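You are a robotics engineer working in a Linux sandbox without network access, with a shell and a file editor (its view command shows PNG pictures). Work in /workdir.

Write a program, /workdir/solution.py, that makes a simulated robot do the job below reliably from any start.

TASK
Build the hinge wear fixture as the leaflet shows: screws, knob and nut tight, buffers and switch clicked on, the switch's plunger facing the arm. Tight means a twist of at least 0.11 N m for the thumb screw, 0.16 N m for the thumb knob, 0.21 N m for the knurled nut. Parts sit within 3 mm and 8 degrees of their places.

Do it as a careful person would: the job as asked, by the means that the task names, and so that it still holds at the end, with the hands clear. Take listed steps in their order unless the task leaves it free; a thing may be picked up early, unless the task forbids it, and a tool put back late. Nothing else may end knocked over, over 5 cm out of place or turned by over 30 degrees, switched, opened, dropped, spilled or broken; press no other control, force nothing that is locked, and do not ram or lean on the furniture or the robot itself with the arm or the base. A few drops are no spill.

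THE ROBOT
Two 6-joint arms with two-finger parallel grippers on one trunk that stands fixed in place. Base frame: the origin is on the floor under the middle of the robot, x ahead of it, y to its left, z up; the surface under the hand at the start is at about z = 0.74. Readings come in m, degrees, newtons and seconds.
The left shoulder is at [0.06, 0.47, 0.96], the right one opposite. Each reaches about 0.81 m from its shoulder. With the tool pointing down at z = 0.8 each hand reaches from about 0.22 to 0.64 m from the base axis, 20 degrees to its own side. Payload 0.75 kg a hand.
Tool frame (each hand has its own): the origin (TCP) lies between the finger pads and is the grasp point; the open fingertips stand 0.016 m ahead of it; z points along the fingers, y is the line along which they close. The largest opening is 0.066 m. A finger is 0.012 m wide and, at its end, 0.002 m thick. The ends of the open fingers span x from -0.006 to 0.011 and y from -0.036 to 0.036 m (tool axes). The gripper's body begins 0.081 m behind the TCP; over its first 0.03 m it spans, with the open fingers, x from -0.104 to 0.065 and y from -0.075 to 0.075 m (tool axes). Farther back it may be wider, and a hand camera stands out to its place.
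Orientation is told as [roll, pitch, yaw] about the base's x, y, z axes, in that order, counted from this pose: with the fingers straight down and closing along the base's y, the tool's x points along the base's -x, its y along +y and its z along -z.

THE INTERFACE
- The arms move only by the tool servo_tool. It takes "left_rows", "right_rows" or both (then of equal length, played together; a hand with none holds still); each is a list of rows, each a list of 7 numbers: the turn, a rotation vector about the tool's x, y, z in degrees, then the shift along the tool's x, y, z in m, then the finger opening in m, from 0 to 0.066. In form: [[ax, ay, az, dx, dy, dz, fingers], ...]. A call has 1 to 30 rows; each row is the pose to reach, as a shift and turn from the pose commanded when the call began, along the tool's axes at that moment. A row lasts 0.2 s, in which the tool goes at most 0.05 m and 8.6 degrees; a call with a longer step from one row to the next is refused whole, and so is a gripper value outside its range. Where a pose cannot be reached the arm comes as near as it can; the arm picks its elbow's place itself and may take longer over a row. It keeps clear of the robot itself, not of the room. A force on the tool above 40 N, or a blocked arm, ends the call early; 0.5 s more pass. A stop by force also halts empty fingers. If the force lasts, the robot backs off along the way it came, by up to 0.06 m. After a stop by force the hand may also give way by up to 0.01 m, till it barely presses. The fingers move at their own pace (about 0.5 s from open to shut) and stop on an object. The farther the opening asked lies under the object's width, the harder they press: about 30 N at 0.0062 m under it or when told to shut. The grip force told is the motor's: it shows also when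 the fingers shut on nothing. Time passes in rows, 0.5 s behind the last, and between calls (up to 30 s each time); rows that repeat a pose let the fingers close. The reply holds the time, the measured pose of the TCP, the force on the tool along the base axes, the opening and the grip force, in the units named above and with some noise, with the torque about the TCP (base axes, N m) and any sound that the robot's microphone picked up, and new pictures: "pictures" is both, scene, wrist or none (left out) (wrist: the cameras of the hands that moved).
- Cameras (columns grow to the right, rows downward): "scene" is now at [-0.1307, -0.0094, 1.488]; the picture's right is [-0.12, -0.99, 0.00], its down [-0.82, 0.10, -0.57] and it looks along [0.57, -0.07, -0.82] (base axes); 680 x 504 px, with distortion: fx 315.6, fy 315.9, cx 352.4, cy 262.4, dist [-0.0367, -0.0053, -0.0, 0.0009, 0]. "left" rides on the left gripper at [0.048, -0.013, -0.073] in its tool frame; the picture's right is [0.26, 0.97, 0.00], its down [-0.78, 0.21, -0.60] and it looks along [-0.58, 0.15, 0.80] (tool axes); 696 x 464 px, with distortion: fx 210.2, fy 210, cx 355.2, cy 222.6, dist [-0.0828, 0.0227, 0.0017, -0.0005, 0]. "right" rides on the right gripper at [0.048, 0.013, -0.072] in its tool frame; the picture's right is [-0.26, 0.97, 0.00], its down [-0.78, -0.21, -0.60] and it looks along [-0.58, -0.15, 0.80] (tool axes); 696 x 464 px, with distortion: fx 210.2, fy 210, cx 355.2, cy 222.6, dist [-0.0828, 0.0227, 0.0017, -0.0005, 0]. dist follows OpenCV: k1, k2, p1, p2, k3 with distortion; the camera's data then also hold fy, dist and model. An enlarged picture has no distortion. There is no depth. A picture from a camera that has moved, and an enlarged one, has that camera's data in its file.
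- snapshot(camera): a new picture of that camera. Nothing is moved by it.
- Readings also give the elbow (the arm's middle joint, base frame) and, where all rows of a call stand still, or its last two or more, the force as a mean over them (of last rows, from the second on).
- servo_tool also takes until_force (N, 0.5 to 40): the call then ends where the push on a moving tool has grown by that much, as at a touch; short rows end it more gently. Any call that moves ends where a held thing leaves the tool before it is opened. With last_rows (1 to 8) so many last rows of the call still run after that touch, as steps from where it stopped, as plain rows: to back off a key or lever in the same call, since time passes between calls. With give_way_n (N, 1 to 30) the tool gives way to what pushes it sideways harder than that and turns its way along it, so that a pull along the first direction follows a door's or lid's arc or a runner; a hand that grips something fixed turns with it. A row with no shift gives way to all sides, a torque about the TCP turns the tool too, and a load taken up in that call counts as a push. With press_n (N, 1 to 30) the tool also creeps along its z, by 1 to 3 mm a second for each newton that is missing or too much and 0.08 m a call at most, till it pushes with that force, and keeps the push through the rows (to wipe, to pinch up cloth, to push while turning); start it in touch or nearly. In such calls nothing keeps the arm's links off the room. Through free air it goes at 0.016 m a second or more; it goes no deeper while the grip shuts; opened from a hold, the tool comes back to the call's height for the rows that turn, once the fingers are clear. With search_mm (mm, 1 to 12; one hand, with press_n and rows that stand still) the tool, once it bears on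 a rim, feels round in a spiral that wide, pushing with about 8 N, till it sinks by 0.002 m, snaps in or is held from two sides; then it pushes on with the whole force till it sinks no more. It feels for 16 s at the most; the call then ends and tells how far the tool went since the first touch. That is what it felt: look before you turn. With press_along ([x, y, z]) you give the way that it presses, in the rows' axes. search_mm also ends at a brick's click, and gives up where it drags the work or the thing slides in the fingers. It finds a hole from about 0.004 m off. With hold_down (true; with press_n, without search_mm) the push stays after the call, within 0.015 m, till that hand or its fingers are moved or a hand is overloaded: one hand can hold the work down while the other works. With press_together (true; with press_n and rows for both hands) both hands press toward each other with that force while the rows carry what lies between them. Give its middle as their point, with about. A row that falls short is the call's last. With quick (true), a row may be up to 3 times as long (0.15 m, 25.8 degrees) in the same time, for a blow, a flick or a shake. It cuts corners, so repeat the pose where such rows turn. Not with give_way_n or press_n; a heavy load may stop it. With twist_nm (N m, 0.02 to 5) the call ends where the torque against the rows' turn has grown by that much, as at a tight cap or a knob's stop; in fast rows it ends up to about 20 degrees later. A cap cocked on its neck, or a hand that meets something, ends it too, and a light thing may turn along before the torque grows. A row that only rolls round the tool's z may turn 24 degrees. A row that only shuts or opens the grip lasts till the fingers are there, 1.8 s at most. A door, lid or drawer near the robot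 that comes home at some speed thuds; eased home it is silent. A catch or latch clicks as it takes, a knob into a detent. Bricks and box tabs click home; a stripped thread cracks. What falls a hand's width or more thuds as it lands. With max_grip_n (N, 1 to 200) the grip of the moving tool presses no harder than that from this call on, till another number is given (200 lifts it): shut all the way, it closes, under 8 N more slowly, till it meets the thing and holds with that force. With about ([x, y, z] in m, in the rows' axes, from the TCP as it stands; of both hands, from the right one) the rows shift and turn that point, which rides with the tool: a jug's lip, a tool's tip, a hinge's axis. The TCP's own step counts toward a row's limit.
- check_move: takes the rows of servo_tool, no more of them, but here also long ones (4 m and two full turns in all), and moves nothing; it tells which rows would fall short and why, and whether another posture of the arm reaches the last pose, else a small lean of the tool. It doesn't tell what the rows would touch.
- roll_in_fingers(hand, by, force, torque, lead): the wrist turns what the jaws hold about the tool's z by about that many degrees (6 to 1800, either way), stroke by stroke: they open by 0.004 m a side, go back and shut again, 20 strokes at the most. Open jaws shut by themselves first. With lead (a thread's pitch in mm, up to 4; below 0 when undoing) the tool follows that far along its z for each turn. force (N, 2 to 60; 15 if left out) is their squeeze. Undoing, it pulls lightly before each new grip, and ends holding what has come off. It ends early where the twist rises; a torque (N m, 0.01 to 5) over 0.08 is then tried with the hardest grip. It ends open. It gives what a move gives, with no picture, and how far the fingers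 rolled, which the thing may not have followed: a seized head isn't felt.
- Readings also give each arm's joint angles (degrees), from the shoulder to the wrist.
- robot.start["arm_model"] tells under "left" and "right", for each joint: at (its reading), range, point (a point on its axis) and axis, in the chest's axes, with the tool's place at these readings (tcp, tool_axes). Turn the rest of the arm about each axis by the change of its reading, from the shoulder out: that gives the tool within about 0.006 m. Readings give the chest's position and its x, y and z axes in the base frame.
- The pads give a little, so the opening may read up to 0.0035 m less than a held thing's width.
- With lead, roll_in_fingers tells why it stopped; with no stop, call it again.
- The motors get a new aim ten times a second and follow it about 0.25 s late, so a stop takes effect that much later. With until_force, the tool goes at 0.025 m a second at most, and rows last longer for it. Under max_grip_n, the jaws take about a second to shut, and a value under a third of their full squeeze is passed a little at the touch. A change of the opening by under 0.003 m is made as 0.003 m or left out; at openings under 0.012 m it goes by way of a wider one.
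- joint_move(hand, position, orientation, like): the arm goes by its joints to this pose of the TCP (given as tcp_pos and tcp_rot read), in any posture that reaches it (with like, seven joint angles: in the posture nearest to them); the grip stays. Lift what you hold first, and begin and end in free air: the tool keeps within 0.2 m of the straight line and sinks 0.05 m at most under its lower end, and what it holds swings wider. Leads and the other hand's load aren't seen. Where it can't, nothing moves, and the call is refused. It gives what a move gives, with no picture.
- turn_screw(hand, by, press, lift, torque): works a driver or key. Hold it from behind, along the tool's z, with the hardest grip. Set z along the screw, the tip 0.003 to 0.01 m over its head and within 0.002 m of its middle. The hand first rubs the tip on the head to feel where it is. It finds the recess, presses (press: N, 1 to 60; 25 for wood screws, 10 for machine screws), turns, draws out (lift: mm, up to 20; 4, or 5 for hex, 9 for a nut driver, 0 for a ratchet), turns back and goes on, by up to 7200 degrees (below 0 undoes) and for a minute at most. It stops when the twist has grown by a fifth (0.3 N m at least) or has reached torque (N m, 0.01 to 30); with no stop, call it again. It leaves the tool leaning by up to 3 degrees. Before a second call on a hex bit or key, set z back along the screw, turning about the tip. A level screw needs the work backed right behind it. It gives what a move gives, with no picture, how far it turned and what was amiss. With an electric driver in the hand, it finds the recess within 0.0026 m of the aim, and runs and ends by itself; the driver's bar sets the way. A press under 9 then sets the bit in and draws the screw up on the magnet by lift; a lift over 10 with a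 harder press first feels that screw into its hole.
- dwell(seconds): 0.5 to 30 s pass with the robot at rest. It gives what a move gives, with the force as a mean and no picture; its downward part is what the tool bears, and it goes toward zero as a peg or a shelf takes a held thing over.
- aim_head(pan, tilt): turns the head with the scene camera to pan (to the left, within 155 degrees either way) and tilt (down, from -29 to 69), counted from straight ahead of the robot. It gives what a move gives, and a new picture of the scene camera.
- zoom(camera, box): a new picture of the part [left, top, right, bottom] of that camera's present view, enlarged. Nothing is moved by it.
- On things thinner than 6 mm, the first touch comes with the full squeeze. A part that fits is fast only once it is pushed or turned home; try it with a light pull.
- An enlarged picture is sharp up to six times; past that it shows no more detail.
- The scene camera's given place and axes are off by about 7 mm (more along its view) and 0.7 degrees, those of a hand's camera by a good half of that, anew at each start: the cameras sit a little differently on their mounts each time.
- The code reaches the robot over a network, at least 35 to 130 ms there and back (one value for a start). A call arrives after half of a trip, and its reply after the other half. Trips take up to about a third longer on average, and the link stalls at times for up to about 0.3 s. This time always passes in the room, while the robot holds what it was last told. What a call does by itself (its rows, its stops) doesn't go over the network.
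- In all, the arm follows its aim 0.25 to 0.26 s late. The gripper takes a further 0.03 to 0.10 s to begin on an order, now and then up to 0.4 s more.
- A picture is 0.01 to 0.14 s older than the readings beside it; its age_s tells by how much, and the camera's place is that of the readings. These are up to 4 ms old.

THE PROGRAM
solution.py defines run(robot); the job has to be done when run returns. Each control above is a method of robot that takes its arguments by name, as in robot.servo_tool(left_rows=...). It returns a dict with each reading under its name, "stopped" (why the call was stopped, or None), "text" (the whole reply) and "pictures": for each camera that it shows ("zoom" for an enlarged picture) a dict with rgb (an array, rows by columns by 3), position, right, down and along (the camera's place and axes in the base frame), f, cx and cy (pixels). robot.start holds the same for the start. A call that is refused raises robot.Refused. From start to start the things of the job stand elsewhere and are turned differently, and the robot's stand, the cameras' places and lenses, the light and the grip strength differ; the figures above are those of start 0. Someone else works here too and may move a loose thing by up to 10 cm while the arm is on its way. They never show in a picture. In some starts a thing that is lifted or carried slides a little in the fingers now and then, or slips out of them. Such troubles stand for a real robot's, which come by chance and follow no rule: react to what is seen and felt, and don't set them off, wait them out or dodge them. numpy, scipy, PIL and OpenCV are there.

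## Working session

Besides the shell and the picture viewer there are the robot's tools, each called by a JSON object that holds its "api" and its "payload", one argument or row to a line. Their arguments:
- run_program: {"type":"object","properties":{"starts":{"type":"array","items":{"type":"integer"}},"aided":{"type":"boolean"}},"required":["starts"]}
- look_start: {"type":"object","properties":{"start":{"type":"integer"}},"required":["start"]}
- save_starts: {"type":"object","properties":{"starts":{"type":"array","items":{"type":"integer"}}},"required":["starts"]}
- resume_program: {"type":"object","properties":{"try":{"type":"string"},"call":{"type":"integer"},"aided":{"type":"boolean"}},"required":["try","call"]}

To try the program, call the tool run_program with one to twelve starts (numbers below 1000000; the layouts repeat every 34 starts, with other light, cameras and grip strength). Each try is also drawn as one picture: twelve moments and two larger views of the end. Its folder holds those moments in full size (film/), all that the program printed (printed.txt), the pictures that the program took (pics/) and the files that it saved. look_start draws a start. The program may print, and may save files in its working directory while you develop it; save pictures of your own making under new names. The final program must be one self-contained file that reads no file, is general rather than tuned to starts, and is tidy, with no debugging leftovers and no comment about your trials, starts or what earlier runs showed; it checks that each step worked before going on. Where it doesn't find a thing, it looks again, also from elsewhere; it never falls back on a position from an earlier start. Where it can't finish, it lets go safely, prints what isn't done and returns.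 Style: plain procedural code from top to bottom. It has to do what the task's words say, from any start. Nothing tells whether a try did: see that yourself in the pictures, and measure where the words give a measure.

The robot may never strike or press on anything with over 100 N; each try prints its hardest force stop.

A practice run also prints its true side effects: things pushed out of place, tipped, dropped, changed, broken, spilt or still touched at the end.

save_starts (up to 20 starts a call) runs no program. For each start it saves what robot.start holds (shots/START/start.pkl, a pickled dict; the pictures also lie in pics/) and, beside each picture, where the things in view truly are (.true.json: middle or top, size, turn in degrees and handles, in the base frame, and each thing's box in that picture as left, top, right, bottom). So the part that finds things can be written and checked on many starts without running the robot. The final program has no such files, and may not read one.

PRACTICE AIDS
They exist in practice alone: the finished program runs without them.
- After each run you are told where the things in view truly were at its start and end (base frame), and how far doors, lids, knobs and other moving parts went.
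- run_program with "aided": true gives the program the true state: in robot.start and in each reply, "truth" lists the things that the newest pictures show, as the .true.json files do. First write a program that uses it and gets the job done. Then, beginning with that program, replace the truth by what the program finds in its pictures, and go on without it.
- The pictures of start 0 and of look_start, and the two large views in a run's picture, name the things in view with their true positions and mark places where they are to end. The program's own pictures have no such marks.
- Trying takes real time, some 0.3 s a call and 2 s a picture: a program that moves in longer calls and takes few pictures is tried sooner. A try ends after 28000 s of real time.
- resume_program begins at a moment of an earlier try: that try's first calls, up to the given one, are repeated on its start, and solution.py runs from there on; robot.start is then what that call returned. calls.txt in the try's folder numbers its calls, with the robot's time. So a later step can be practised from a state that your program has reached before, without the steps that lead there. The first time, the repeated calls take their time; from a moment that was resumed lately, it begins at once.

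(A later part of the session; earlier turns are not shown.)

```bash
cd /workdir/src; cat p1_geom.py p2_shapes.py
```

```text
"""Builds the hinge wear fixture.

Lengths are in mm and angles in degrees. Poses are 4 x 4 matrices in the base frame, with z counted
from the table top. Things are found by fitting the outlines of their shapes to the pictures.
"""
from contextlib import suppress
from itertools import product
from types import SimpleNamespace as Record

import cv2
import numpy as np
from scipy.spatial import ConvexHull
from scipy.spatial.transform import Rotation

TABLE_HEIGHT = 740.0
HANDS = ("left", "right")
state = Record()


class Trouble(Exception):
    """A step did not work."""


class Blocked(Trouble):
    """An arm has met something."""


# ---------------------------------------------------------------------------------------- poses

def shift(x=0.0, y=0.0, z=0.0):
    x, y, z = np.broadcast_arrays(x, y, z)
    T = np.tile(np.eye(4), x.shape + (1, 1))
    T[..., 0, 3], T[..., 1, 3], T[..., 2, 3] = x, y, z
    return T


def turn(axis, angle):
    angle = np.radians(angle)
    i, j = {"x": (1, 2), "y": (2, 0), "z": (0, 1)}[axis]
    T = np.tile(np.eye(4), np.shape(angle) + (1, 1))
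    T[..., i, i] = T[..., j, j] = np.cos(angle)
    T[..., j, i], T[..., i, j] = np.sin(angle), -np.sin(angle)
    return T


def pose(R, position):
    T = shift(*position)
    T[:3, :3] = R
    return T


inverse = np.linalg.inv
length = np.linalg.norm


def moved(T, points):
    return np.asarray(points, float) @ T[:3, :3].T + T[:3, 3]


def from_twist(x):
    """The pose of a rotation vector and a shift."""
    return pose(Rotation.from_rotvec(x[:3], degrees=True).as_matrix(), x[3:])


def to_twist(T):
    return np.concatenate([Rotation.from_matrix(T[..., :3, :3]).as_rotvec(degrees=True), T[..., :3, 3]], -1)


def angle_between(a, b):
    return np.degrees(np.arctan2(length(np.cross(a, b), axis=-1), np.sum(a * b, -1)))


def lean(T):
    return angle_between(T[..., :3, 2], np.array([0, 0, 1.0]))


def heading(v):
    return np.degrees(np.arctan2(v[..., 1], v[..., 0]))


def wrapped(angle):
    return (angle + 180) % 360 - 180


def aligning(a, b):
    """The smallest rotation that takes the direction a to b."""
    axis = np.cross(a, b)
    return from_twist(np.r_[axis / max(length(axis), 1e-9) * angle_between(a, b), 0, 0, 0])


# --------------------------------------------------------------------------------------- shapes

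def solid(points, seen=True, opaque=True):
    """A convex piece of a shape."""
    points = np.asarray(points, float)
    hull = ConvexHull(points)
    faces = hull.equations
    edges = [(corners[k - 1], corners[k - 2], f, others[k])
             for f, (corners, others) in enumerate(zip(hull.simplices, hull.neighbors)) for k in range(3)
             if others[k] > f and faces[f, :3] @ faces[others[k], :3] < 1 - 1e-9]
    return Record(points=points, middle=points.mean(0), faces=faces, edges=np.array(edges), seen=seen,
                  opaque=opaque, planes=np.unique(faces.round(6), axis=0))


def mark(points, facing=1):
    """A closed line on a face that looks up or down, such as the rim of a hole."""
    return Record(points=points, middle=points.mean(0), planes=None, facing=facing, seen=True, opaque=False)


def box(x0, x1, y0, y1, z0, z1, bevel=0):
    if bevel:
        c = bevel
        return (box(x0, x1, y0 + c, y1 - c, z0 + c, z1 - c) + box(x0 + c, x1 - c, y0, y1, z0 + c, z1 - c)
                + box(x0 + c, x1 - c, y0 + c, y1 - c, z0, z1))
    return [(x, y, z) for x in (x0, x1) for y in (y0, y1) for z in (z0, z1)]


def circle(r, z, x=0, y=0):
    a = np.arange(32) * np.pi / 16
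    return np.c_[x + r * np.cos(a), y + r * np.sin(a), np.full(32, z)]


def cylinder(r, z0, z1, bevel=0, x=0, y=0):
    rings = [(r - bevel, z0), (r, z0 + bevel), (r, z1 - bevel), (r - bevel, z1)] if bevel else [(r, z0), (r, z1)]
    return np.vstack([circle(a, z, x, y) for a, z in rings])


def corners(shape):
    return np.vstack([piece.points for piece in shape])


def ring_shape(r, low, high, bore, hub=0):
    """A ring, perhaps on a narrower hub that goes down to z = 0."""
    shape = [solid(cylinder(r, low, high)), mark(circle(r, high)), mark(circle(bore, high)), mark(circle(r, low), -1)]
    if hub:
        return shape + [solid(cylinder(hub, 0.3, low + 0.5)), mark(circle(hub, 0.3), -1), mark(circle(bore, 0.3), -1)]
    return shape + [mark(circle(bore, low), -1)]


def rectangle(x0, x1, y, z):
    return mark(np.array([(x0, -y, z), (x1, -y, z), (x1, y, z), (x0, y, z)], float))


def finger_shape(opening):
    shape = []
    for side in (1, -1):
        g = opening / 2
        neck = [(-16.2, g + 3.9, -25), (16.3, g + 3.9, -25), (-16.2, g + 14, -25), (16.3, g + 20, -25)]
        shape.append(solid(np.array(box(-1.9, 8.1, g, g + 1.65, 15.7, 15.7) + neck) * [1, side, 1]))
    return shape


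def filled(low, high, step):
    """Points that fill the space between two rectangles, each given as x0, x1, y0, y1, z."""
    def spread(a, b, size):
        return np.linspace(a, b, int(abs(size) / step) + 2)
    return np.array([(x, y, z) for x0, x1, y0, y1, z in spread(low, high, high[4] - low[4])
                     for x in spread(x0, x1, x1 - x0) for y in spread(y0, y1, y1 - y0)])


def make_thing(name, colours, shape, width=0.0, grips=(), spins=None, even=False):
    """A thing of the job. The first colour is that of its first piece, the last one that of the others.

    It is gripped across the width, best at the first of the grips. Without spins to grip it at, it is round.
    An even thing has two like ends.
    """
    solids = [piece for piece in shape if piece.planes is not None]
    bounds = [(piece.points.min(0), piece.points.max(0)) for piece in solids]
    cloud = np.vstack([filled([a[0], b[0], a[1], b[1], a[2]], [a[0], b[0], a[1], b[1], b[2]], 12) for a, b in bounds])
    return Record(name=name, colours=colours.split(), shape=shape, solids=solids, width=width,
                  grips=np.array(grips, float), round=spins is None, spins=spins or [0], even=even,
                  stands="screw" not in name, cloud=cloud, middle=(cloud.min(0) + cloud.max(0)) / 2,
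                  height=cloud[:, 2].max(), T=None, base=None, guesses=[])


def make_ring(name, colour, r, height, grips, bore=4.55, hub=0, hub_height=0):
    ring = make_thing(name, colour, ring_shape(r, hub_height + 0.3, height - 0.3, bore, hub), 2 * r,
                      [(0, 0, z) for z in grips], even=not hub)
    ring.height = height
    return ring


def make_things():
    fixture = [solid(box(-155, 155, -75, 75, 1.7, 16.2, 2.8)),
               solid(box(-140.8, -53.2, -30.8, 30.8, 16, 42.5), opaque=False),
               solid(box(-140, -54, -30, 30, 16, 39.4), seen=False),
               solid(box(-3.3, 43.3, 37.7, 66.3, 16, 54.9)),
               solid(box(73.2, 97, -24.5, 24.5, 16, 61.6))]
    bracket = [solid(box(-62, 18, -27, 27, 0, 5, 0.5)), solid(cylinder(4, 4.5, 85, 1)), rectangle(-61.5, 17.5, 26.5, 5)]
    for side in (1, -1):
        fixture += [solid(box(73.2, 97, 19.8 * side, 25 * side, 61.6, 69)),
                    solid(cylinder(7.85, 15, 55.2, 0.8, 128.1, 50 * side)),
                    solid(cylinder(3.85, 54, 67, 1, 128.1, 50 * side)), mark(circle(3, 39.5, -123, 20 * side))]
        bracket.append(mark(circle(3.8, 5, -48, 20 * side)))
    rack = [solid(box(-25, 195, -25, 75, 0, 8)), solid(cylinder(10.7, 7.5, 21, 0, 0, 50)), mark(circle(7.3, 21, 0, 50))]
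    for x in (0, 60):
        rack.append(solid(box(x - 5.4, x + 5.4, -17.6, 17.6, 7.5, 16)))
    for x in (120, 170):
        rack += [solid(cylinder(5, 7.5, 25, 0, x)), mark(circle(3.4, 25, x))]
    door_arm = [solid(box(-20, 190, -17, 17, 0, 10)), solid(cylinder(4, 9.5, 65, 1, 160)), mark(circle(7.4, 10)),
                rectangle(-20, 190, 17, 10)]
    screw = [solid(cylinder(10, 12.9, 28, 1.45)), solid(cylinder(2.8, 0, 13.5, 1.2)), solid(cylinder(5.5, 12, 13.5)),
             mark(circle(8.5, 28)), mark(circle(5.5, 12), -1)]
    switch = [solid(box(-20, 20, -11, 11, 0, 27, 1.2)),
              solid(moved(shift(z=18) @ turn("x", 90), cylinder(5, 10, 21, 0.8)))]
    buffer = [solid(np.vstack([cylinder(11, 0, 18.7), circle(8.05, 21.7)])), mark(circle(8.05, 21.7)),
              mark(circle(4, 0), -1)]
    things = [make_thing("fixture", "navy grey", fixture, spins=[0]), make_thing("rack", "wood", rack, spins=[0]),
              make_thing("bracket", "brass grey", bracket, 8, [(0, 0, 55)], range(0, 360, 15)),
              make_thing("door arm", "grey grey", door_arm, 34, [(90, 0, 8)], [180]),
              make_thing("switch", "green grey", switch, 40, [(0, 2, 19)], (90, 270)),
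              make_ring("black disc", "black", 28, 12, [9], 4.8), make_ring("silver disc", "grey", 23, 12, [9], 4.8),
              make_ring("gold disc", "gold/brass", 18, 12, [9], 4.8),
              make_ring("knob", "blue", 16.2, 16, (12, 7), 4.3, 9, 5.6),
              make_ring("nut", "black", 14.2, 16, (12, 7), 4.3, 8, 5.6),
              make_ring("bearing", "yellow/gold", 14, 14, [9.5]), make_ring("sleeve", "red", 9, 20, [10])]
    for which in ("first", "second"):
        things += [make_thing(which + " screw", "purple grey", screw, 19, [(0, 0, 22), (0, 0, 17)]),
                   make_thing(which + " buffer", "orange", buffer, 22, [(0, 0, 11)])]
    things += [make_ring("thrust washer", "copper", 13, 4, (3, 7)), make_ring("top washer", "grey", 11, 4, (3, 7)),
               make_ring("bush", "grey", 12, 18.6, (17, 10), hub=7, hub_height=10.7)]
    return {thing.name: thing for thing in things}
```

```bash
cd /workdir/src; cat p3_fit.py p4_arm.py
```

```text
# --------------------------------------------------------------------------- fitting to pictures

WIDE = (32, 24, 24, 16, 16, 12, 12, 8, 8, 6, 4, 2, 1.2, 1)


def make_view(rgb, T, f, centre):
    """A pinhole picture taken from the pose T."""
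    soft = cv2.GaussianBlur(rgb.astype(np.float32), (0, 0), 0.8)
    r, g, b = cv2.split(soft)
    return Record(rgb=rgb, soft=soft, T=T, f=f, centre=np.array(centre, float), blockers=[],
                  layers=np.dstack([(r + g + b) / 3, r - b, 1.2 * g - 0.6 * (r + b)]))


def told_pose(picture):
    u, _, vt = np.linalg.svd(np.stack([picture["right"], picture["down"], picture["along"]], 1))
    return pose(u @ vt, np.array(picture["position"]) * 1000 - [0, 0, TABLE_HEIGHT])


def project(view, points):
    local = moved(inverse(view.T), points)
    return local[..., :2] / np.maximum(local[..., 2:], 1) * view.f + view.centre


def hidden(shape, eye, points, margin):
    """Which points the shape, grown by the margin, hides from the eye."""
    result = np.zeros(len(points), bool)
    for piece in shape:
        if piece.opaque:
            normals, offsets = piece.planes[:, :3], piece.planes[:, 3] - margin
            a, b = normals @ eye + offsets, points @ normals.T + offsets
            crossing = a / np.where(a == b, 1e-9, a - b)
            enter = np.where(a > 0, np.where(b < 0, crossing, 2), 0).max(1)
            result |= enter < np.where((a <= 0) & (b > 0), crossing, 1).min(1)
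    return result


def outline(shape, eye, step):
    """Points on the shape's visible outline, and the outline's outward normals as seen from the eye."""
    found = []
    for k, piece in enumerate(shape): #D
    #F for piece in shape:
        sight = eye - piece.middle
        if piece.planes is not None and piece.seen:
            front = piece.faces[:, :3] @ eye + piece.faces[:, 3] > 0
            first, second = piece.edges[front[piece.edges[:, 2]] != front[piece.edges[:, 3]], :2].T
        elif piece.planes is None and sight[2] * piece.facing > 0.2 * length(sight):
            first = np.arange(len(piece.points))
            second = np.roll(first, 1)
        else:
            continue
        a, b = piece.points[first], piece.points[second]
        normals = np.cross(a - eye, b - eye)
        spans = length(normals, axis=1) / length(a - eye, axis=1) / length(b - eye, axis=1)
        normals *= np.sign(normals @ sight)[:, None]
        ends = np.cumsum(spans)
        places = np.arange(step / 2, ends[-1] if len(ends) else 0, step)
        i = np.searchsorted(ends, places)
        found.append(np.c_[b[i] + (a[i] - b[i]) * ((ends[i] - places) / spans[i])[:, None], normals[i]])
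        found[-1] = np.c_[found[-1], np.full(len(i), k), second[i], first[i], (ends[i] - places) / spans[i]] #D
    found = np.vstack(found)
    found = found[~hidden(shape, eye, found[:, :3], -0.2)]
    state.raw = found #D
    return found[:, :3], found[:, 3:6]


def edge_profiles(view, shape, T, reach):
    """The picture's contrast across the shape's outline, up to reach pixels to either side."""
    M = inverse(view.T) @ T
    points, normals = outline(shape, inverse(M)[:3, 3], (3 if view.f < 800 else 5) / view.f)
    points = moved(T, points)
    pixels = project(view, points)
    keep = np.all((pixels > 3) & (pixels < np.array(view.rgb.shape[1::-1]) - 4), axis=1)
    for other, where, margin in view.blockers:
        back = inverse(where)
        keep[keep] = ~hidden(other, moved(back, view.T[:3, 3]), moved(back, points[keep]), margin)
    if keep.sum() < 8:
        return None
    state.raw = state.raw[keep] #D
    points, pixels, normals = points[keep], pixels[keep], (normals[keep] @ M[:3, :3].T)[:, :2]
    normals /= length(normals, axis=1)[:, None]
    across = pixels[:, None] + normals[:, None] * np.arange(-reach - 1, reach + 2)[:, None]
    values = sum(cv2.remap(view.layers, (across + k * normals[:, None, ::-1] * [-1, 1]).astype(np.float32), None,
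                           cv2.INTER_LINEAR, borderMode=cv2.BORDER_REPLICATE) for k in (-1.5, 0, 1.5)) / 3
    contrast = length(values[:, 2:] - values[:, :-2], axis=2) / (values[:, :, 0].mean(1)[:, None] + 40)
    local = moved(inverse(view.T), points)
    slopes = np.c_[normals, -(normals * local[:, :2]).sum(1) / local[:, 2]] * view.f / local[:, 2:]
    slopes = slopes @ view.T[:3, :3].T
    return Record(points=points, pixels=pixels, normals=normals, contrast=contrast, slopes=slopes)


def freedom(centre, turns, shifts, frame=np.eye(4)):
    """The likely errors of a pose: turns about the centre and shifts, along the frame's axes."""
    axes = frame[:3, :3].T
    turns, shifts = axes * np.reshape(turns, (-1, 1)), axes * np.reshape(shifts, (-1, 1))
    return np.vstack([np.c_[turns, np.cross(centre, np.radians(turns))], np.c_[0 * shifts, shifts]])


def fit(view, shape, T, errors, search=0, widths=(6, 3, 1.5, 1)):
    """Moves the shape from the pose T, within its likely errors, onto the picture's edges."""
    def jacobian(edges):
        motions = np.cross(np.radians(errors[None, :, :3]), edges.points[:, None]) + errors[None, :, 3:]
        return np.einsum("nk,njk->nj", edges.slopes, motions)

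    def stepped(T, dx):
        x = dx @ errors
        centre = T[:3, 3]
        return shift(*centre + x[3:] + np.cross(np.radians(x[:3]), centre)) @ from_twist(np.r_[x[:3], -0 * centre]) \
            @ shift(*-centre) @ T

    missed = Record(T=T, support=0.0, count=0)
    x, unit = np.zeros(len(errors)), np.eye(len(errors))
    if search:
        edges = edge_profiles(view, shape, T, search)
        if edges is None:
            return missed
        votes = cv2.GaussianBlur(cv2.dilate(np.minimum(edges.contrast, 0.25), np.ones((1, 3))), (7, 1), 1.5)
        steps = np.linspace(-0.7 * search, 0.7 * search, min(2 * search, 41))
        steps = np.stack(np.meshgrid(steps, steps), -1).reshape(-1, 2)
        cells = np.clip(np.rint(steps @ edges.normals.T).astype(int) + search, 0, 2 * search)
        best = steps[votes[np.arange(len(votes)), cells].sum(1).argmax()]
        J = jacobian(edges)
        x = np.linalg.solve(J.T @ J / 50 + unit, J.T @ (edges.normals @ best) / 50)
        T = stepped(T, x)
    for width in widths:
        reach = int(3 * width + 2)
        edges = edge_profiles(view, shape, T, reach)
        if edges is None:
            return missed
        a, b, c = edges.contrast[:, :-2], edges.contrast[:, 1:-1], edges.contrast[:, 2:]
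        peak = (b > a) & (b >= c) & (b > 0.04)
        offsets = np.arange(1 - reach, reach) + 0.5 * peak * (a - c) / np.minimum(a - 2 * b + c, -1e-9)
        J, dx = jacobian(edges), 0 * x
        for _ in range(4):
            pull = peak * np.minimum(b, 0.3) * np.exp(-0.5 * ((offsets - (J @ dx)[:, None]) / width) ** 2)
            weights = pull.sum(1) / (pull.sum(1) + 0.05)
            misses = (pull * offsets).sum(1) / (pull.sum(1) + 1e-9)
            weighted = J.T * weights / (4 * width ** 2)
            dx = np.linalg.solve(weighted @ J + unit, weighted @ misses - x)
        x, T = x + dx, stepped(T, dx)
    return Record(T=T, support=float(np.mean(weights > 0.5)), count=len(weights), strain=length(x),
                  edges=edges, weights=weights, J=J, r=misses - J @ dx, raw=state.raw, #D
                  spread=errors.T @ inverse(weighted @ J + unit) @ errors)


def best_fit(fits):
    return max(fits, key=lambda found: found.support)


# ----------------------------------------------------------------------------------------- arms

SHOULDER = {"left": np.array([60, 470, 220.0]), "right": np.array([60, -470, 220.0])}
JOINT_SIGNS = {"left": np.array([-1, 1, 1, -1, 1, -1]), "right": np.ones(6)}
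JOINT_AXES = "zyyzyz"
LINKS = [shift(), shift(60, 0, 300), shift(0, 0, 300), shift(), shift(), shift(0, 0, 199.4)]
UPPER_ARM, FOREARM, HAND_LENGTH = np.hypot(60, 300), 300.0, 199.4
TOOL_DOWN = turn("y", 180)
FULL_OPENING = 66.0
JOINT_GIVE = np.array([0.7, 0.19, 0.175, 1.5, 0.2, 6.6])  # degrees for each N m


def link_poses(hand, q):
    """The poses behind each of the six joints, and the tool's."""
    T, poses = shift(*SHOULDER[hand]), []
    for j in range(6):
        poses.append(T @ turn(JOINT_AXES[j], q[..., j]))
        T = poses[-1] @ LINKS[j]
    return poses + [T]


def forward(hand, q):
    return link_poses(hand, q)[6]


def backward(hand, T):
    """The joint angles for tool poses; NaN where they are out of reach."""
    wrist = T[..., :3, 3] - HAND_LENGTH * T[..., :3, 2] - SHOULDER[hand]
    radius = length(wrist[..., :2], axis=-1)
    bend = (radius ** 2 + wrist[..., 2] ** 2 - UPPER_ARM ** 2 - FOREARM ** 2) / (2 * UPPER_ARM * FOREARM)
    bend = np.arccos(np.where(abs(bend) < 1, bend, np.nan))
    upper = np.arctan2(radius, wrist[..., 2]) - np.arctan2(FOREARM * np.sin(bend), UPPER_ARM + FOREARM * np.cos(bend))
    offset = np.degrees(np.arctan2(60, 300))
    q1, q2, q3 = heading(wrist), np.degrees(upper) - offset, np.degrees(bend) + offset
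    R = turn("y", -q2 - q3) @ turn("z", -q1) @ T
    q5 = np.degrees(np.arccos(np.clip(R[..., 2, 2], -1, 1)))
    return np.stack([q1, q2, q3, heading(R[..., :2, 2]), q5, heading(R[..., 2, :2] * [-1, 1])], -1)


def jacobian(hand, q):
    """The tool's turn and shift for one degree of each joint."""
    poses = link_poses(hand, q)
    axes = np.array([T[:3, "xyz".index(axis)] for T, axis in zip(poses, JOINT_AXES)])
    levers = poses[6][:3, 3] - np.array([T[:3, 3] for T in poses[:6]])
    return np.vstack([axes.T, np.radians(np.cross(axes, levers)).T])


def weight_torques(q):
    """What the arm's own weight loads its joints with, in N m."""
    upper, fore = np.radians(q[..., 1]), np.radians(q[..., 1] + q[..., 2])
    roll, pitch = np.radians(q[..., 3]), np.radians(q[..., 4])
    hand = 0.7 * (np.sin(fore) * np.cos(pitch) + np.cos(fore) * np.sin(pitch) * np.cos(roll))
    elbow = hand + 3.8 * np.sin(fore)
    shoulder = elbow + 20.6 * (0.06 * np.cos(upper) + 0.3 * np.sin(upper))
    wrist = 0.7 * (np.cos(fore) * np.sin(pitch) + np.sin(fore) * np.cos(pitch) * np.cos(roll))
    return np.stack([0 * upper, shoulder, elbow, -0.7 * np.sin(fore) * np.sin(pitch) * np.sin(roll), wrist,
                     0 * upper], -1)


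def read_joints(hand, reply):
    """The joint angles, refined by the finer readings of the tool's and the elbow's place."""
    q = np.array(reply[hand + "_joint angles"])[[0, 1, 3, 4, 5, 6]] * JOINT_SIGNS[hand]
    poses, J = link_poses(hand, q), jacobian(hand, q)
    tool, elbow = (np.array(reply[hand + key]) * 1000 - [0, 0, TABLE_HEIGHT] for key in ("_tcp_pos", "_elbow"))
    R = Rotation.from_euler("xyz", reply[hand + "_tcp_rot"], degrees=True).as_matrix() @ TOOL_DOWN[:3, :3]
    swing = np.radians(np.cross(J[:3].T, poses[2][:3, 3] - SHOULDER[hand])).T * [1, 1, 0, 0, 0, 0]
    A = np.vstack([J[3:] / 0.1, swing / 0.1, J[:3] / 0.04, np.eye(6) / 0.04])
    b = np.r_[(tool - poses[6][:3, 3]) / 0.1, (elbow - poses[2][:3, 3]) / 0.1,
              Rotation.from_matrix(R @ poses[6][:3, :3].T).as_rotvec(degrees=True) / 0.04, np.zeros(6)]
    return q + np.linalg.lstsq(A, b, rcond=None)[0]


def take_readings(reply):
    state.reply = reply
    state.clicked |= any(sound in reply["text"] for sound in ("snap", "click"))
    for hand, arm in state.arms.items():
        arm.q = read_joints(hand, reply)
        arm.gap = reply[hand + "_finger_gap"] * 1000
    return reply


def joint_errors(errors, q):
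    return errors[6:12] + errors[12:18] * weight_torques(q)


def base_error(hand, errors):
    return shift(*SHOULDER[hand]) @ from_twist(errors[:6]) @ shift(*-SHOULDER[hand])


def true_tool(hand, q=None, errors=None):
    """Where the tool really is at the given, else the present, joint readings."""
    arm = state.arms[hand]
    q, errors = arm.q if q is None else q, arm.errors if errors is None else errors
    return base_error(hand, errors) @ forward(hand, q + joint_errors(errors, q))


def joints_for(hand, T):
    """The joint readings at which the tool really is at the poses T."""
    errors = state.arms[hand].errors
    q = backward(hand, inverse(base_error(hand, errors)) @ T)
    return q - joint_errors(errors, q - errors[6:12])


def droop(q):
    """How far the joints come to rest beyond their command, friction aside."""
    return np.array([0, 0.15, 0.115, 0.7, 0.6, 0]) * weight_torques(q)


def friction(q):
    """How far the joints trail their command by friction."""
    return np.array([0.08, 0.3, 0.15, 0.14, 0.16, 0.17]) + np.array([0, 0.07, 0.075, 0, 0, 0]) * abs(weight_torques(q))


def bend(hand, q, force):
    """How far the joints' commands have to lie beyond their place for the tool to push with the force."""
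    return JOINT_GIVE * (np.degrees(force) / 1000 @ jacobian(hand, q)[3:])


def send(commands, openings=None, **options):
    """Plays lists of joint commands, one row each, for one or both hands. Only a twist may stop them."""
    for first in range(0, len(next(iter(commands.values()))), 30):
        rows = {}
        for hand, path in commands.items():
            arm, path = state.arms[hand], np.array(path[first:first + 30])
            steps = to_twist(inverse(forward(hand, arm.command)) @ forward(hand, path)) / [1, 1, 1, 1000, 1000, 1000]
            gaps = openings[first:first + 30] if openings else [arm.opening] * len(path)
            rows[hand + "_rows"] = [step + [gap / 1000] for step, gap in zip(steps.tolist(), gaps)]
        reply = take_readings(state.robot.servo_tool(**rows, **options))
        for hand, path in commands.items():
            state.arms[hand].command = path[first:first + 30][-1]
            state.arms[hand].opening = rows[hand + "_rows"][-1][6] * 1000
        log("send", {h: (state.arms[h].command, state.arms[h].q) for h in commands}, options, reply) #D
        if reply["stopped"] or "out of reach" in reply["text"]:
            for hand in commands:
                anchor(hand)
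            if reply["stopped"] and "torque grew" not in reply["stopped"]:
                raise (Trouble if "left the tool" in reply["stopped"] else Blocked)(reply["stopped"])
            break
    return reply


def spaced(hand, commands, speed):
    """Rows from the present command through the given ones, at that share of the top speed."""
    rows, last = [], state.arms[hand].command
    for q in commands:
        line = np.linspace(last, q, 9)
        T = forward(hand, line)
        steps = to_twist(inverse(T[:-1]) @ T[1:])
        size = 8 * max(length(steps[:, :3], axis=1).max() / 8.2, length(steps[:, 3:], axis=1).max() / 47)
        rows += list(np.linspace(last, q, int(size / speed) + 2)[1:])
        last = q
    return rows


def aimed(start, goals):
    """Joint commands that bring the joints from start through the goals in spite of droop and friction."""
    goals = np.array(goals)
    ways = np.clip(np.diff(np.vstack([start, goals]), axis=0) / 0.12, -1, 1)
    return goals - droop(goals) + ways * friction(goals)


def travel(hand, goals, speed=0.8):
    """Moves through joint readings."""
    rows = spaced(hand, aimed(state.arms[hand].q, goals), speed)
    send({hand: rows + rows[-1:]})


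def relax(hand):
    """Stops pushing."""
    travel(hand, [state.arms[hand].q], 0.3)


def anchor(hand):
    """Commands the present pose anew, so that the command is known again."""
    arm = state.arms[hand]
    arm.command = arm.q - droop(arm.q)
    T = forward(hand, arm.command)
    angles = Rotation.from_matrix((T @ TOOL_DOWN)[:3, :3]).as_euler("xyz", degrees=True)
    take_readings(state.robot.joint_move(hand=hand, position=((T[:3, 3] + [0, 0, TABLE_HEIGHT]) / 1000).tolist(),
                                         orientation=angles.tolist(), like=list(state.reply[hand + "_joint angles"])))


def set_opening(hand, opening):
    arm = state.arms[hand]
    arm.opening = min(opening, FULL_OPENING)
    send({hand: [arm.command] * 3})


def parking(hand):
    return backward(hand, shift(300, 500 if hand == "left" else -500, 310) @ TOOL_DOWN)


# -------------------------------------------------------------------------------- hand cameras

def camera_pose(hand, q=None, errors=None):
    arm = state.arms[hand]
    errors = arm.errors if errors is None else errors
    return true_tool(hand, q, errors) @ from_twist(errors[18:]) @ arm.mount


def zoomed(camera, bounds, T=None):
    picture = state.robot.zoom(camera=camera, box=[float(x) for x in bounds])["pictures"]["zoom"]
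    log("zoom", camera, picture) #D
    return make_view(picture["rgb"], told_pose(picture) if T is None else T, picture["f"],
                     (picture["cx"], picture["cy"]))


def hand_view(hand, points, border):
    """An enlarged picture from the hand's camera around the points, with the fingers marked as in the way."""
    arm = state.arms[hand]
    lens, size = arm.lens, np.array(arm.lens.rgb.shape[1::-1])
    lens.T = camera_pose(hand)
    pixels = project(lens, points)
    low, high = np.clip(pixels.min(0) - border, 0, size), np.clip(pixels.max(0) + border, 0, size)
    half = size / 2 * np.clip(np.max((high - low) / size), 1 / 5, 1)
    middle = np.clip((low + high) / 2, half, size - half)
    view = zoomed(hand, np.r_[middle - half, middle + half], lens.T)
    view.blockers.append((finger_shape(arm.gap) + finger_roots(arm.gap), true_tool(hand), 1.5))
    return view


def finger_roots(opening):
    g = opening / 2
    return [solid(np.array(box(-16, 18, g + 3, g + 21, -25, -25) + box(-27, 27, g, g + 30, -81, -48)) * [1, side, 1])
            for side in (1, -1)]


def start_up(robot):
    state.robot, state.arms, state.things, state.clicked = robot, {}, make_things(), False
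    state.fixture, state.scene_error = state.things["fixture"], np.eye(4)
    state.chance, state.setbacks, state.room = np.random.default_rng(0), 0, None
    for hand in HANDS:
        q, picture = read_joints(hand, robot.start), robot.start["pictures"][hand]
        state.arms[hand] = Record(errors=np.zeros(24), opening=FULL_OPENING, held=None,
                                  mount=inverse(forward(hand, q)) @ told_pose(picture),
                                  lens=make_view(picture["rgb"], None, picture["f"], (picture["cx"], picture["cy"])))
    take_readings(robot.start)
    for hand in HANDS:
        anchor(hand)
        travel(hand, [parking(hand)])
```

```bash
cd /workdir/src; cat p5_calib.py p6_plan.py
```

```text
# ---------------------------------------------------------------------------------- calibration

# The likely errors of an arm: its base, its joint readings, their growth with load, its camera's mount.
ARM_ERRORS = np.r_[0.4, 0.4, 0.3, 5, 5, 6, 0.01, 0.8, 0.8, 1.5, 1.5, 4,
                   0.001, 0.05, 0.08, 0.2, 0.2, 0.001, 0.5, 0.5, 0.5, 3, 3, 3]


def tool_poses(bearing, tilt, spin):
    """Tool orientations whose fingers lean by tilt from straight down toward the bearing."""
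    return turn("z", bearing) @ turn("y", 180 - np.asarray(tilt)) @ turn("z", spin)


def grid(*values):
    return [v.ravel() for v in np.meshgrid(*values, indexing="ij")]


def comfortable(q):
    """Whether joint angles keep away from the limits and from the stretched postures."""
    with np.errstate(invalid="ignore"):
        return np.all((q > [-110, -50, 27, -100, 14, -162]) & (q < [110, 67.5, 150, 100, 118, 162]), axis=-1)


def sighting(view, found, T, slack):
    """A fit of a thing whose pose is T, with the weights of its errors in the camera's frame."""
    to_camera = inverse(view.T)
    R, p = to_camera[:3, :3], to_camera[:3, 3]
    change = np.block([[R, np.zeros((3, 3))], [np.radians(np.cross(p, R.T).T), R]])
    noise = change @ found.spread @ change.T + np.diag(np.repeat(slack, 3) ** 2)
    return Record(seen=to_camera @ found.T, weights=inverse(np.linalg.cholesky(noise)))


def solve_calibration():
    """Finds the errors of both arms and the fixture's pose that explain all sightings best."""
    def unpack(x):
        errors = dict(zip(HANDS, x[:48].reshape(2, 24) * ARM_ERRORS))
        return errors, state.first_guess @ from_twist(np.array([0, 0, 3, 20, 20, 0]) * x[[48, 48, 48, 49, 50, 48]])

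    def residuals(x):
        errors, fixture = unpack(x)
        result = [x]
        for hand, arm in state.arms.items():
            mount = from_twist(errors[hand][18:]) @ arm.mount
            result.append(arm.fingers.weights @ to_twist(arm.fingers.seen @ mount))
            if arm.sightings:
                cameras = camera_pose(hand, np.array([s.q for s in arm.sightings]), errors[hand])
                misses = to_twist(np.array([s.seen for s in arm.sightings]) @ inverse(fixture) @ cameras)
                misses = np.einsum("nij,nj->ni", np.array([s.weights for s in arm.sightings]), misses)
                result.append(misses.ravel())
        return np.concatenate(result)

    x = state.calibration
    for repeat in range(3):
        r = residuals(x)
        J = np.array([residuals(x + 1e-4 * step) - r for step in np.eye(len(x))]).T / 1e-4
        sizes = np.mean(r[len(x):].reshape(-1, 6) ** 2, 1) if repeat else np.zeros((len(r) - len(x)) // 6)
        trust = np.r_[np.ones(len(x)), np.repeat(1 + sizes / 4, 6) ** -0.5]
        x = x - np.linalg.lstsq(J * trust[:, None], r * trust, rcond=None)[0]
    state.calibration = x
    state.calres = residuals(x) #D
    errors, state.fixture.T = unpack(x)
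    for hand, arm in state.arms.items():
        arm.errors = errors[hand]


def sight_fingers(hand):
    set_opening(hand, 30)
    T, shape = true_tool(hand), finger_shape(state.arms[hand].gap)
    view = hand_view(hand, moved(T, corners(shape)), 10)
    view.blockers = []
    found = fit(view, shape, T, freedom(T[:3, 3], 0.5, 3), search=40, widths=(8, 4, 2, 1, 1))
    show("fingers", view, found) #D
    state.arms[hand].fingers = sighting(view, found, T, (0.1, 0.5))


def calibration_postures(hand, count):
    """Postures as unlike each other as can be, from which the hand's camera sees the fixture."""
    target = moved(state.fixture.T, [0, 0, 30])
    side, tilt, spin, distance = grid((-50, -25, 0, 25, 50), (0, 15, 30, 45, 60), range(-135, 136, 45), (230, 300, 400))
    T = tool_poses(heading(target - SHOULDER[hand]) + side, tilt, spin)
    sight = state.arms[hand].mount[:3, 3] + distance[:, None] * [-0.17, 0, 0.985]
    T[:, :3, 3] = target - np.einsum("nij,nj->ni", T[:, :3, :3], sight)
    q = joints_for(hand, T)
    body = np.array([T @ [x, y, -100, 1] for x in (-104, 65) for y in (-75, 75)])
    free = (T[:, 2, 3] > 150) & (body[..., 2].min(0) > 150) & (body[..., 0].max(0) < target[0] + 60)
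    q = q[comfortable(q) & free & (abs(q[:, 3]) < 60) & (T[:, 1, 3] * np.sign(SHOULDER[hand][1]) > -80)]
    scaled = q * [2, 2, 1.5, 1, 1.5, 0.6]
    chosen = [np.argmin(length(scaled - scaled.mean(0), axis=1))]
    while len(chosen) < count:
        chosen.append(np.argmax(length(scaled[:, None] - scaled[chosen], axis=2).min(1)))
    return [q[chosen[0]]] + sorted(q[chosen[1:]], key=lambda angles: angles[5])


def calibrate():
    """Learns the errors of both arms from pictures of the fixture."""
    fixture = state.fixture
    state.first_guess, state.calibration = fixture.T, np.zeros(51)
    for hand, arm in state.arms.items():
        arm.sightings = []
        sight_fingers(hand)
        arm.opening = FULL_OPENING
    solve_calibration()
    for hand, arm in state.arms.items():
        for q in calibration_postures(hand, 10):
            travel(hand, [q])
            view = hand_view(hand, moved(fixture.T, corners(fixture.shape)), 25)
            errors = np.vstack([freedom(view.T[:3, 3], 3, 10), freedom(fixture.T[:3, 3], 1, 3)])
            found = Record(support=0)
            for roll, search in ((0, 0), (0, 70), (5, 0), (-5, 0), (5, 70), (-5, 70)):
                if found.support < 0.8:
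                    start = view.T @ turn("z", roll) @ inverse(view.T) @ fixture.T
                    found = best_fit([found, fit(view, fixture.shape, start, errors, search, WIDE)])
            show("calibration", view, found) #D
            if found.support > 0.7 and found.count > 100:
                arm.sightings.append(sighting(view, found, fixture.T, (0.06, 0.25)))
                arm.sightings[-1].q = arm.q
                solve_calibration()
        travel(hand, [parking(hand)])
        if len(arm.sightings) < 4:
            raise Trouble(f"the {hand} hand's camera does not make out the fixture")


# ------------------------------------------------------------------------------------- planning

MAP_SIZE = (1520, 740)
PAD = np.array([3.1, 0, 10])
FINGER_END = filled([-1.9, 8.1, 0, 1.7, 15.7], [-16.2, 16.3, 3.9, 18, -25], 5)
FINGER_ROOT = np.vstack([filled([-18, 19, 3, 20, -30], [-27, 27, 0, 28, -48], 10),
                         filled([-27, 27, 0, 28, -58], [-22, 22, 0, 28, -80], 12)])
GRIPPER_BODY = np.vstack([filled([*sides, z0], [*sides, z1], 18) for *sides, z0, z1 in (
    (-22, 22, -75, 75, -81, -110), (-104, -35, -26, 26, -85, -135), (30, 65, -28, 28, -68, -100),
    (-35, 35, -35, 35, -125, -230))])


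def map_pixels(points):
    """Where points lie in the map of the table, which has a pixel for each mm."""
    return [760, 880] - np.asarray(points)[..., 1::-1]


def map_cells(points):
    pixels = np.clip(map_pixels(points), 0, np.array(MAP_SIZE) - 1).astype(int)
    return pixels[..., 1], pixels[..., 0]


def paint(image, pixels, value):
    return cv2.fillConvexPoly(image, cv2.convexHull(np.rint(pixels).astype(np.int32)), value)


def height_map(things):
    heights = np.zeros(MAP_SIZE[::-1], np.float32)
    for points in sorted((moved(thing.T, piece.points) for thing in things for piece in thing.solids),
                         key=lambda points: points[:, 2].max()):
        paint(heights, map_pixels(points), round(points[:, 2].max()))
    return heights


def placed(*left_out):
    """The things whose places are known."""
    return [thing for thing in state.things.values()
            if thing.T is not None and not any(thing is other for other in left_out)]


def map_room(*left_out):
    """Maps, for each height, how far it is sideways to the nearest obstacle."""
    heights = np.maximum(height_map(placed(*left_out)), state.surroundings)
    state.levels = np.unique(heights)
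    state.room = np.array([np.minimum(cv2.distanceTransform((heights < level).astype(np.uint8), cv2.DIST_L2, 3), 99)
                           for level in np.r_[state.levels, np.inf]], np.uint8)


def room(poses, points, margin=0.0):
    """The least sideways room that the points have in each of the poses, with a margin all round."""
    points = np.einsum("nij,kj->nki", poses[:, :3, :3], points, optimize=True) + poses[:, None, :3, 3]
    layers = np.searchsorted(state.levels, points[..., 2] - margin)
    return state.room[(layers, *map_cells(points))].min(1) - float(margin)


def pair(points, opening):
    points = points + [0, opening / 2, 0]
    return np.vstack([points, points * [1, -1, 1]])


def gripper_room(tools, opening):
    return np.min([room(tools, pair(FINGER_END, opening)), room(tools, pair(FINGER_ROOT, opening), 2),
                   room(tools, GRIPPER_BODY, 7)], axis=0)


def crowding(free):
    return np.where(free < 1, np.inf, (np.maximum(14 - free, 0) / 6) ** 2)


def posture_costs(hand, tools, rise):
    """How awkward it is for the arm to be at the tool poses and to rise from them."""
    low, high = joints_for(hand, tools), joints_for(hand, shift(z=rise) @ tools)
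    strain = np.maximum(45 - np.minimum(low[:, 2], high[:, 2]), 0) / 14
    strain = np.c_[strain, np.maximum(abs(low - [0, 0, 0, 0, 70, 0]) - [90, 90, 140, 40, 35, 130], 0) / 25]
    return np.where(comfortable(low) & comfortable(high), (strain ** 2).sum(1), np.inf)


def tool_costs(tools, openings, rise, steepest=0.1):
    """What it costs each hand to be at the tool poses; infinite where it cannot, or the fingers close too steeply."""
    tilts, slopes = 180 - lean(tools), abs(tools[..., 2, 1])
    costs = np.full((2,) + tilts.shape, np.inf)
    level = (slopes < steepest) & (tilts < 62)
    for k, hand in enumerate(HANDS):
        costs[k][level] = posture_costs(hand, tools[level], rise) + (tilts[level] / 40) ** 2 + 25 * slopes[level] ** 2
    for opening in set(np.ravel(openings)) - {0}:
        reached = np.isfinite(costs).any(0) & (openings == opening)
        chunks = np.array_split(tools[reached], 1 + reached.sum() // 1000)
        costs[:, reached] += crowding(np.concatenate([gripper_room(chunk, opening) for chunk in chunks]))
    return costs + state.chance.uniform(0, state.setbacks, costs.shape)


def grasps(thing):
    """The tool poses, in the thing's frame, that hold it without running into it, their widths and their flaws."""
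    slant, spin, grip = grid([*range(-170, 181, 10), -15, 15], thing.spins, range(len(thing.grips)))
    tools = shift(*thing.grips[grip].T) @ turn("z", spin) @ turn("y", 180 - slant) @ shift(*-PAD)
    points = np.vstack([pair(np.vstack([FINGER_END, FINGER_ROOT]), thing.width + 9), GRIPPER_BODY])
    planes = [piece.planes for piece in thing.solids]
    free = [all((moved(T, points) @ p[:, :3].T + p[:, 3]).max(1).min() > 4 for p in planes) for T in tools]
    end_on = np.maximum(abs(angle_between(tools[:, :3, :3] @ [-0.48, 0, 0.88], np.array([0, 0, 1.0])) - 90) - 55, 0)
    flaws = 5 * grip + (end_on / 10) ** 2 * (0.05 if thing.stands else 1)
    by_ends = (shift(*thing.middle) @ turn("x", [90, -90]) @ shift(*-PAD))[:2 * thing.round]
    return (np.vstack([tools[free], by_ends]), np.array([thing.width] * sum(free) + [thing.height] * len(by_ends)),
            np.r_[flaws[free], np.zeros(len(by_ends))])


def widened(width, spare):
    return np.minimum(width + spare, FULL_OPENING)


def holds(thing, poses, choices, openings, rise, steepest=0.1):
    """For each pose of the thing, hand and grasp: the least cost, and the tool pose that has it."""
    spins = turn("z", np.arange(0, 360, 15) if thing.round else [0])
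    tools = poses[:, None, None] @ spins[:, None] @ choices
    costs = tool_costs(tools, openings, rise, steepest).transpose(1, 2, 0, 3)
    best = tools[np.arange(len(poses))[:, None, None], costs.argmin(1), np.arange(len(choices))]
    return costs.min(1).reshape(len(poses), -1), best.reshape(len(poses), -1, 4, 4)


def resting_places(thing):
    """Free places on the table to set the thing down in, and what each costs."""
    spots = shift(*grid(range(300, 700, 20), range(-600, 601, 20), 0))
    reach = np.min([length(spots[:, :2, 3] - SHOULDER[hand][:2], axis=1) for hand in HANDS], axis=0)
    spots = spots[(reach > 340) & (reach < 700) & (room(spots, np.array([[0, 0, 1.0]])) > 25 + min(thing.width, 40) / 2)]
    yaws = turn("z", np.arange(0, 360, 30))
    ways = [np.eye(4)] * thing.stands if thing.round else list(yaws @ shift(*-thing.middle[:2]))
    if thing.name == "switch" and lean(thing.T) > 120:
        ways += list(yaws @ shift(z=11) @ turn("x", -90) @ shift(z=-thing.middle[2]))
    if thing.round and (not thing.stands or lean(thing.T) > 120):
        ways += list(yaws @ shift(z=thing.width / 2) @ turn("y", 90) @ shift(z=-thing.middle[2]))
    if thing.round and lean(thing.T) > 120:
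        ways.append(shift(z=thing.height) @ turn("y", 180))
    places = spots[:, None] @ np.array(ways)
    flat, foot = places.reshape(-1, 4, 4), thing.cloud
    points = np.einsum("nij,kj->nki", flat[:, :3, :3], foot) + flat[:, None, :3, 3]
    free = np.minimum(state.room[1], state.spare)[map_cells(points)].min(1)
    costs = crowding(free - 15.0).reshape(places.shape[:2])
    costs += 2 * (lean(places) > 45) + length(spots[:, None, :2, 3] - thing.T[:2, 3], axis=2) / 300
    usable = np.flatnonzero(np.isfinite(costs).any(1))
    if not len(usable):
        raise Trouble("there is no room on the table")
    xy = spots[usable, :2, 3]
    chosen = [np.argmin(length(xy - [400, 0], axis=1))]
    for _ in range(35):
        chosen.append(np.argmax(length(xy[:, None] - xy[chosen], axis=2).min(1) / (250 + abs(xy[:, 1]))))
    chosen = np.unique(usable[chosen])
    usable = np.isfinite(costs[chosen])
    return places[chosen][usable], costs[chosen][usable]


def route(thing, seat, rise, aside):
    """The first move of the cheapest way to bring the thing to the seat, if need be by way of the table.

    With aside, the move has to end on the table.
    """
    map_room(thing)
    choices, widths, flaws = grasps(thing)
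    ends = np.array([seat, seat @ shift(z=thing.height) @ turn("y", 180)][:1 + thing.even])
    first, first_tools = holds(thing, thing.T[None], choices, widened(widths, 10), 45, 0.6)
    last, last_tools = holds(thing, ends, choices, 0 if aside else widened(widths, 6), rise)
    first, last = first[0] + 2 * np.tile(widths != thing.width, 2), last + np.tile(flaws, 2)
    places, costs, tools, to_go = ends, last, last_tools, np.zeros(len(ends))
    if aside or (first + last).min() > 6:
        spots, extra = resting_places(thing)
        more, more_tools = holds(thing, spots, choices, widened(widths, 10), 45)
        places, costs, tools = np.vstack([ends, spots]), np.vstack([last, more]), np.vstack([last_tools, more_tools])
        to_go = np.r_[to_go, (100 if aside else np.inf) + extra]
        for _ in range(3):
            onward = (more + (costs + to_go[:, None]).min(0)).min(1)
            to_go[len(ends):] = np.minimum(to_go[len(ends):], onward + extra + 6)
        to_go[:len(ends)] = np.inf if aside else 0
    total = first + costs + to_go[:, None]
    place, grasp = np.unravel_index(total.argmin(), total.shape)
    if not np.isfinite(total.min()):
        raise Trouble(f"there is no way to take the {thing.name} to its place")
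    say("route", thing.name, HANDS[grasp // len(choices)], "final" if place < len(ends) else places[place][:3, 3], "tilt", (180 - lean(first_tools[0, grasp])).round(), (180 - lean(tools[place, grasp])).round(), "grip", moved(choices[grasp % len(choices)], PAD), "costs", np.array([first[grasp], costs[place, grasp], to_go[place]])) #D
    return Record(hand=HANDS[grasp // len(choices)], pick=first_tools[0, grasp], put=tools[place, grasp],
                  width=widths[grasp % len(choices)], place=places[place], final=place < len(ends))


def cheapest(tools, costs):
    """The hand and the tool pose with the least cost."""
    if not np.isfinite(costs.min()):
        raise Trouble("neither hand has the reach and the room")
    hand, k = np.unravel_index(costs.argmin(), costs.shape)
    return HANDS[hand], tools[k]


def go_to(hand, goal):
    """Moves to the joint readings through free air."""
    arm = state.arms[hand]
    map_room(arm.held)
    paths = []
    for start_lift, end_lift, drawn_in in zip(*grid((0, 6, 12, 20), (0, 6, 12, 20), (0, 1))):
        a, b = arm.q - [0, start_lift, 0, 0, 0, 0], goal - [0, end_lift, 0, 0, 0, 0]
        middle = (a + b) / 2
        middle[1:3] = np.array([-5, 95]) if drawn_in else middle[1:3]
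        path = np.array([arm.q, a, middle, b, goal])
        tools = true_tool(hand, np.linspace(path[:-1], path[1:], 9).reshape(-1, 6))
        low = shift(z=-12) @ tools
        free = gripper_room(low, arm.gap)
        if arm.held:
            free = np.minimum(free, room(low @ arm.grip, arm.held.cloud))
        steps = length(np.diff(tools[:, :3, 3].reshape(9, 4, 3), axis=0), axis=2)
        danger = (np.maximum(25 - free, 0) / 8) ** 2
        paths.append(((danger.reshape(9, 4)[1:] * (steps + 1)).sum() + steps.sum() + 3 * (start_lift + end_lift), path))
    path = min(paths, key=lambda entry: entry[0])[1]
    travel(hand, [q for q, before in zip(path[1:], path) if length(q - before) > 0] or [goal], 0.7)


def park(*hands):
    for hand in hands:
        if length(state.arms[hand].q - parking(hand)) > 5:
            go_to(hand, parking(hand))


def bring_over(hand, T):
    """Parks the other hand and takes this one to the tool pose."""
    park(*set(HANDS) - {hand})
    goal = joints_for(hand, T)
    if np.isnan(goal).any():
        raise Trouble("a place is out of reach")
    go_to(hand, goal)
```

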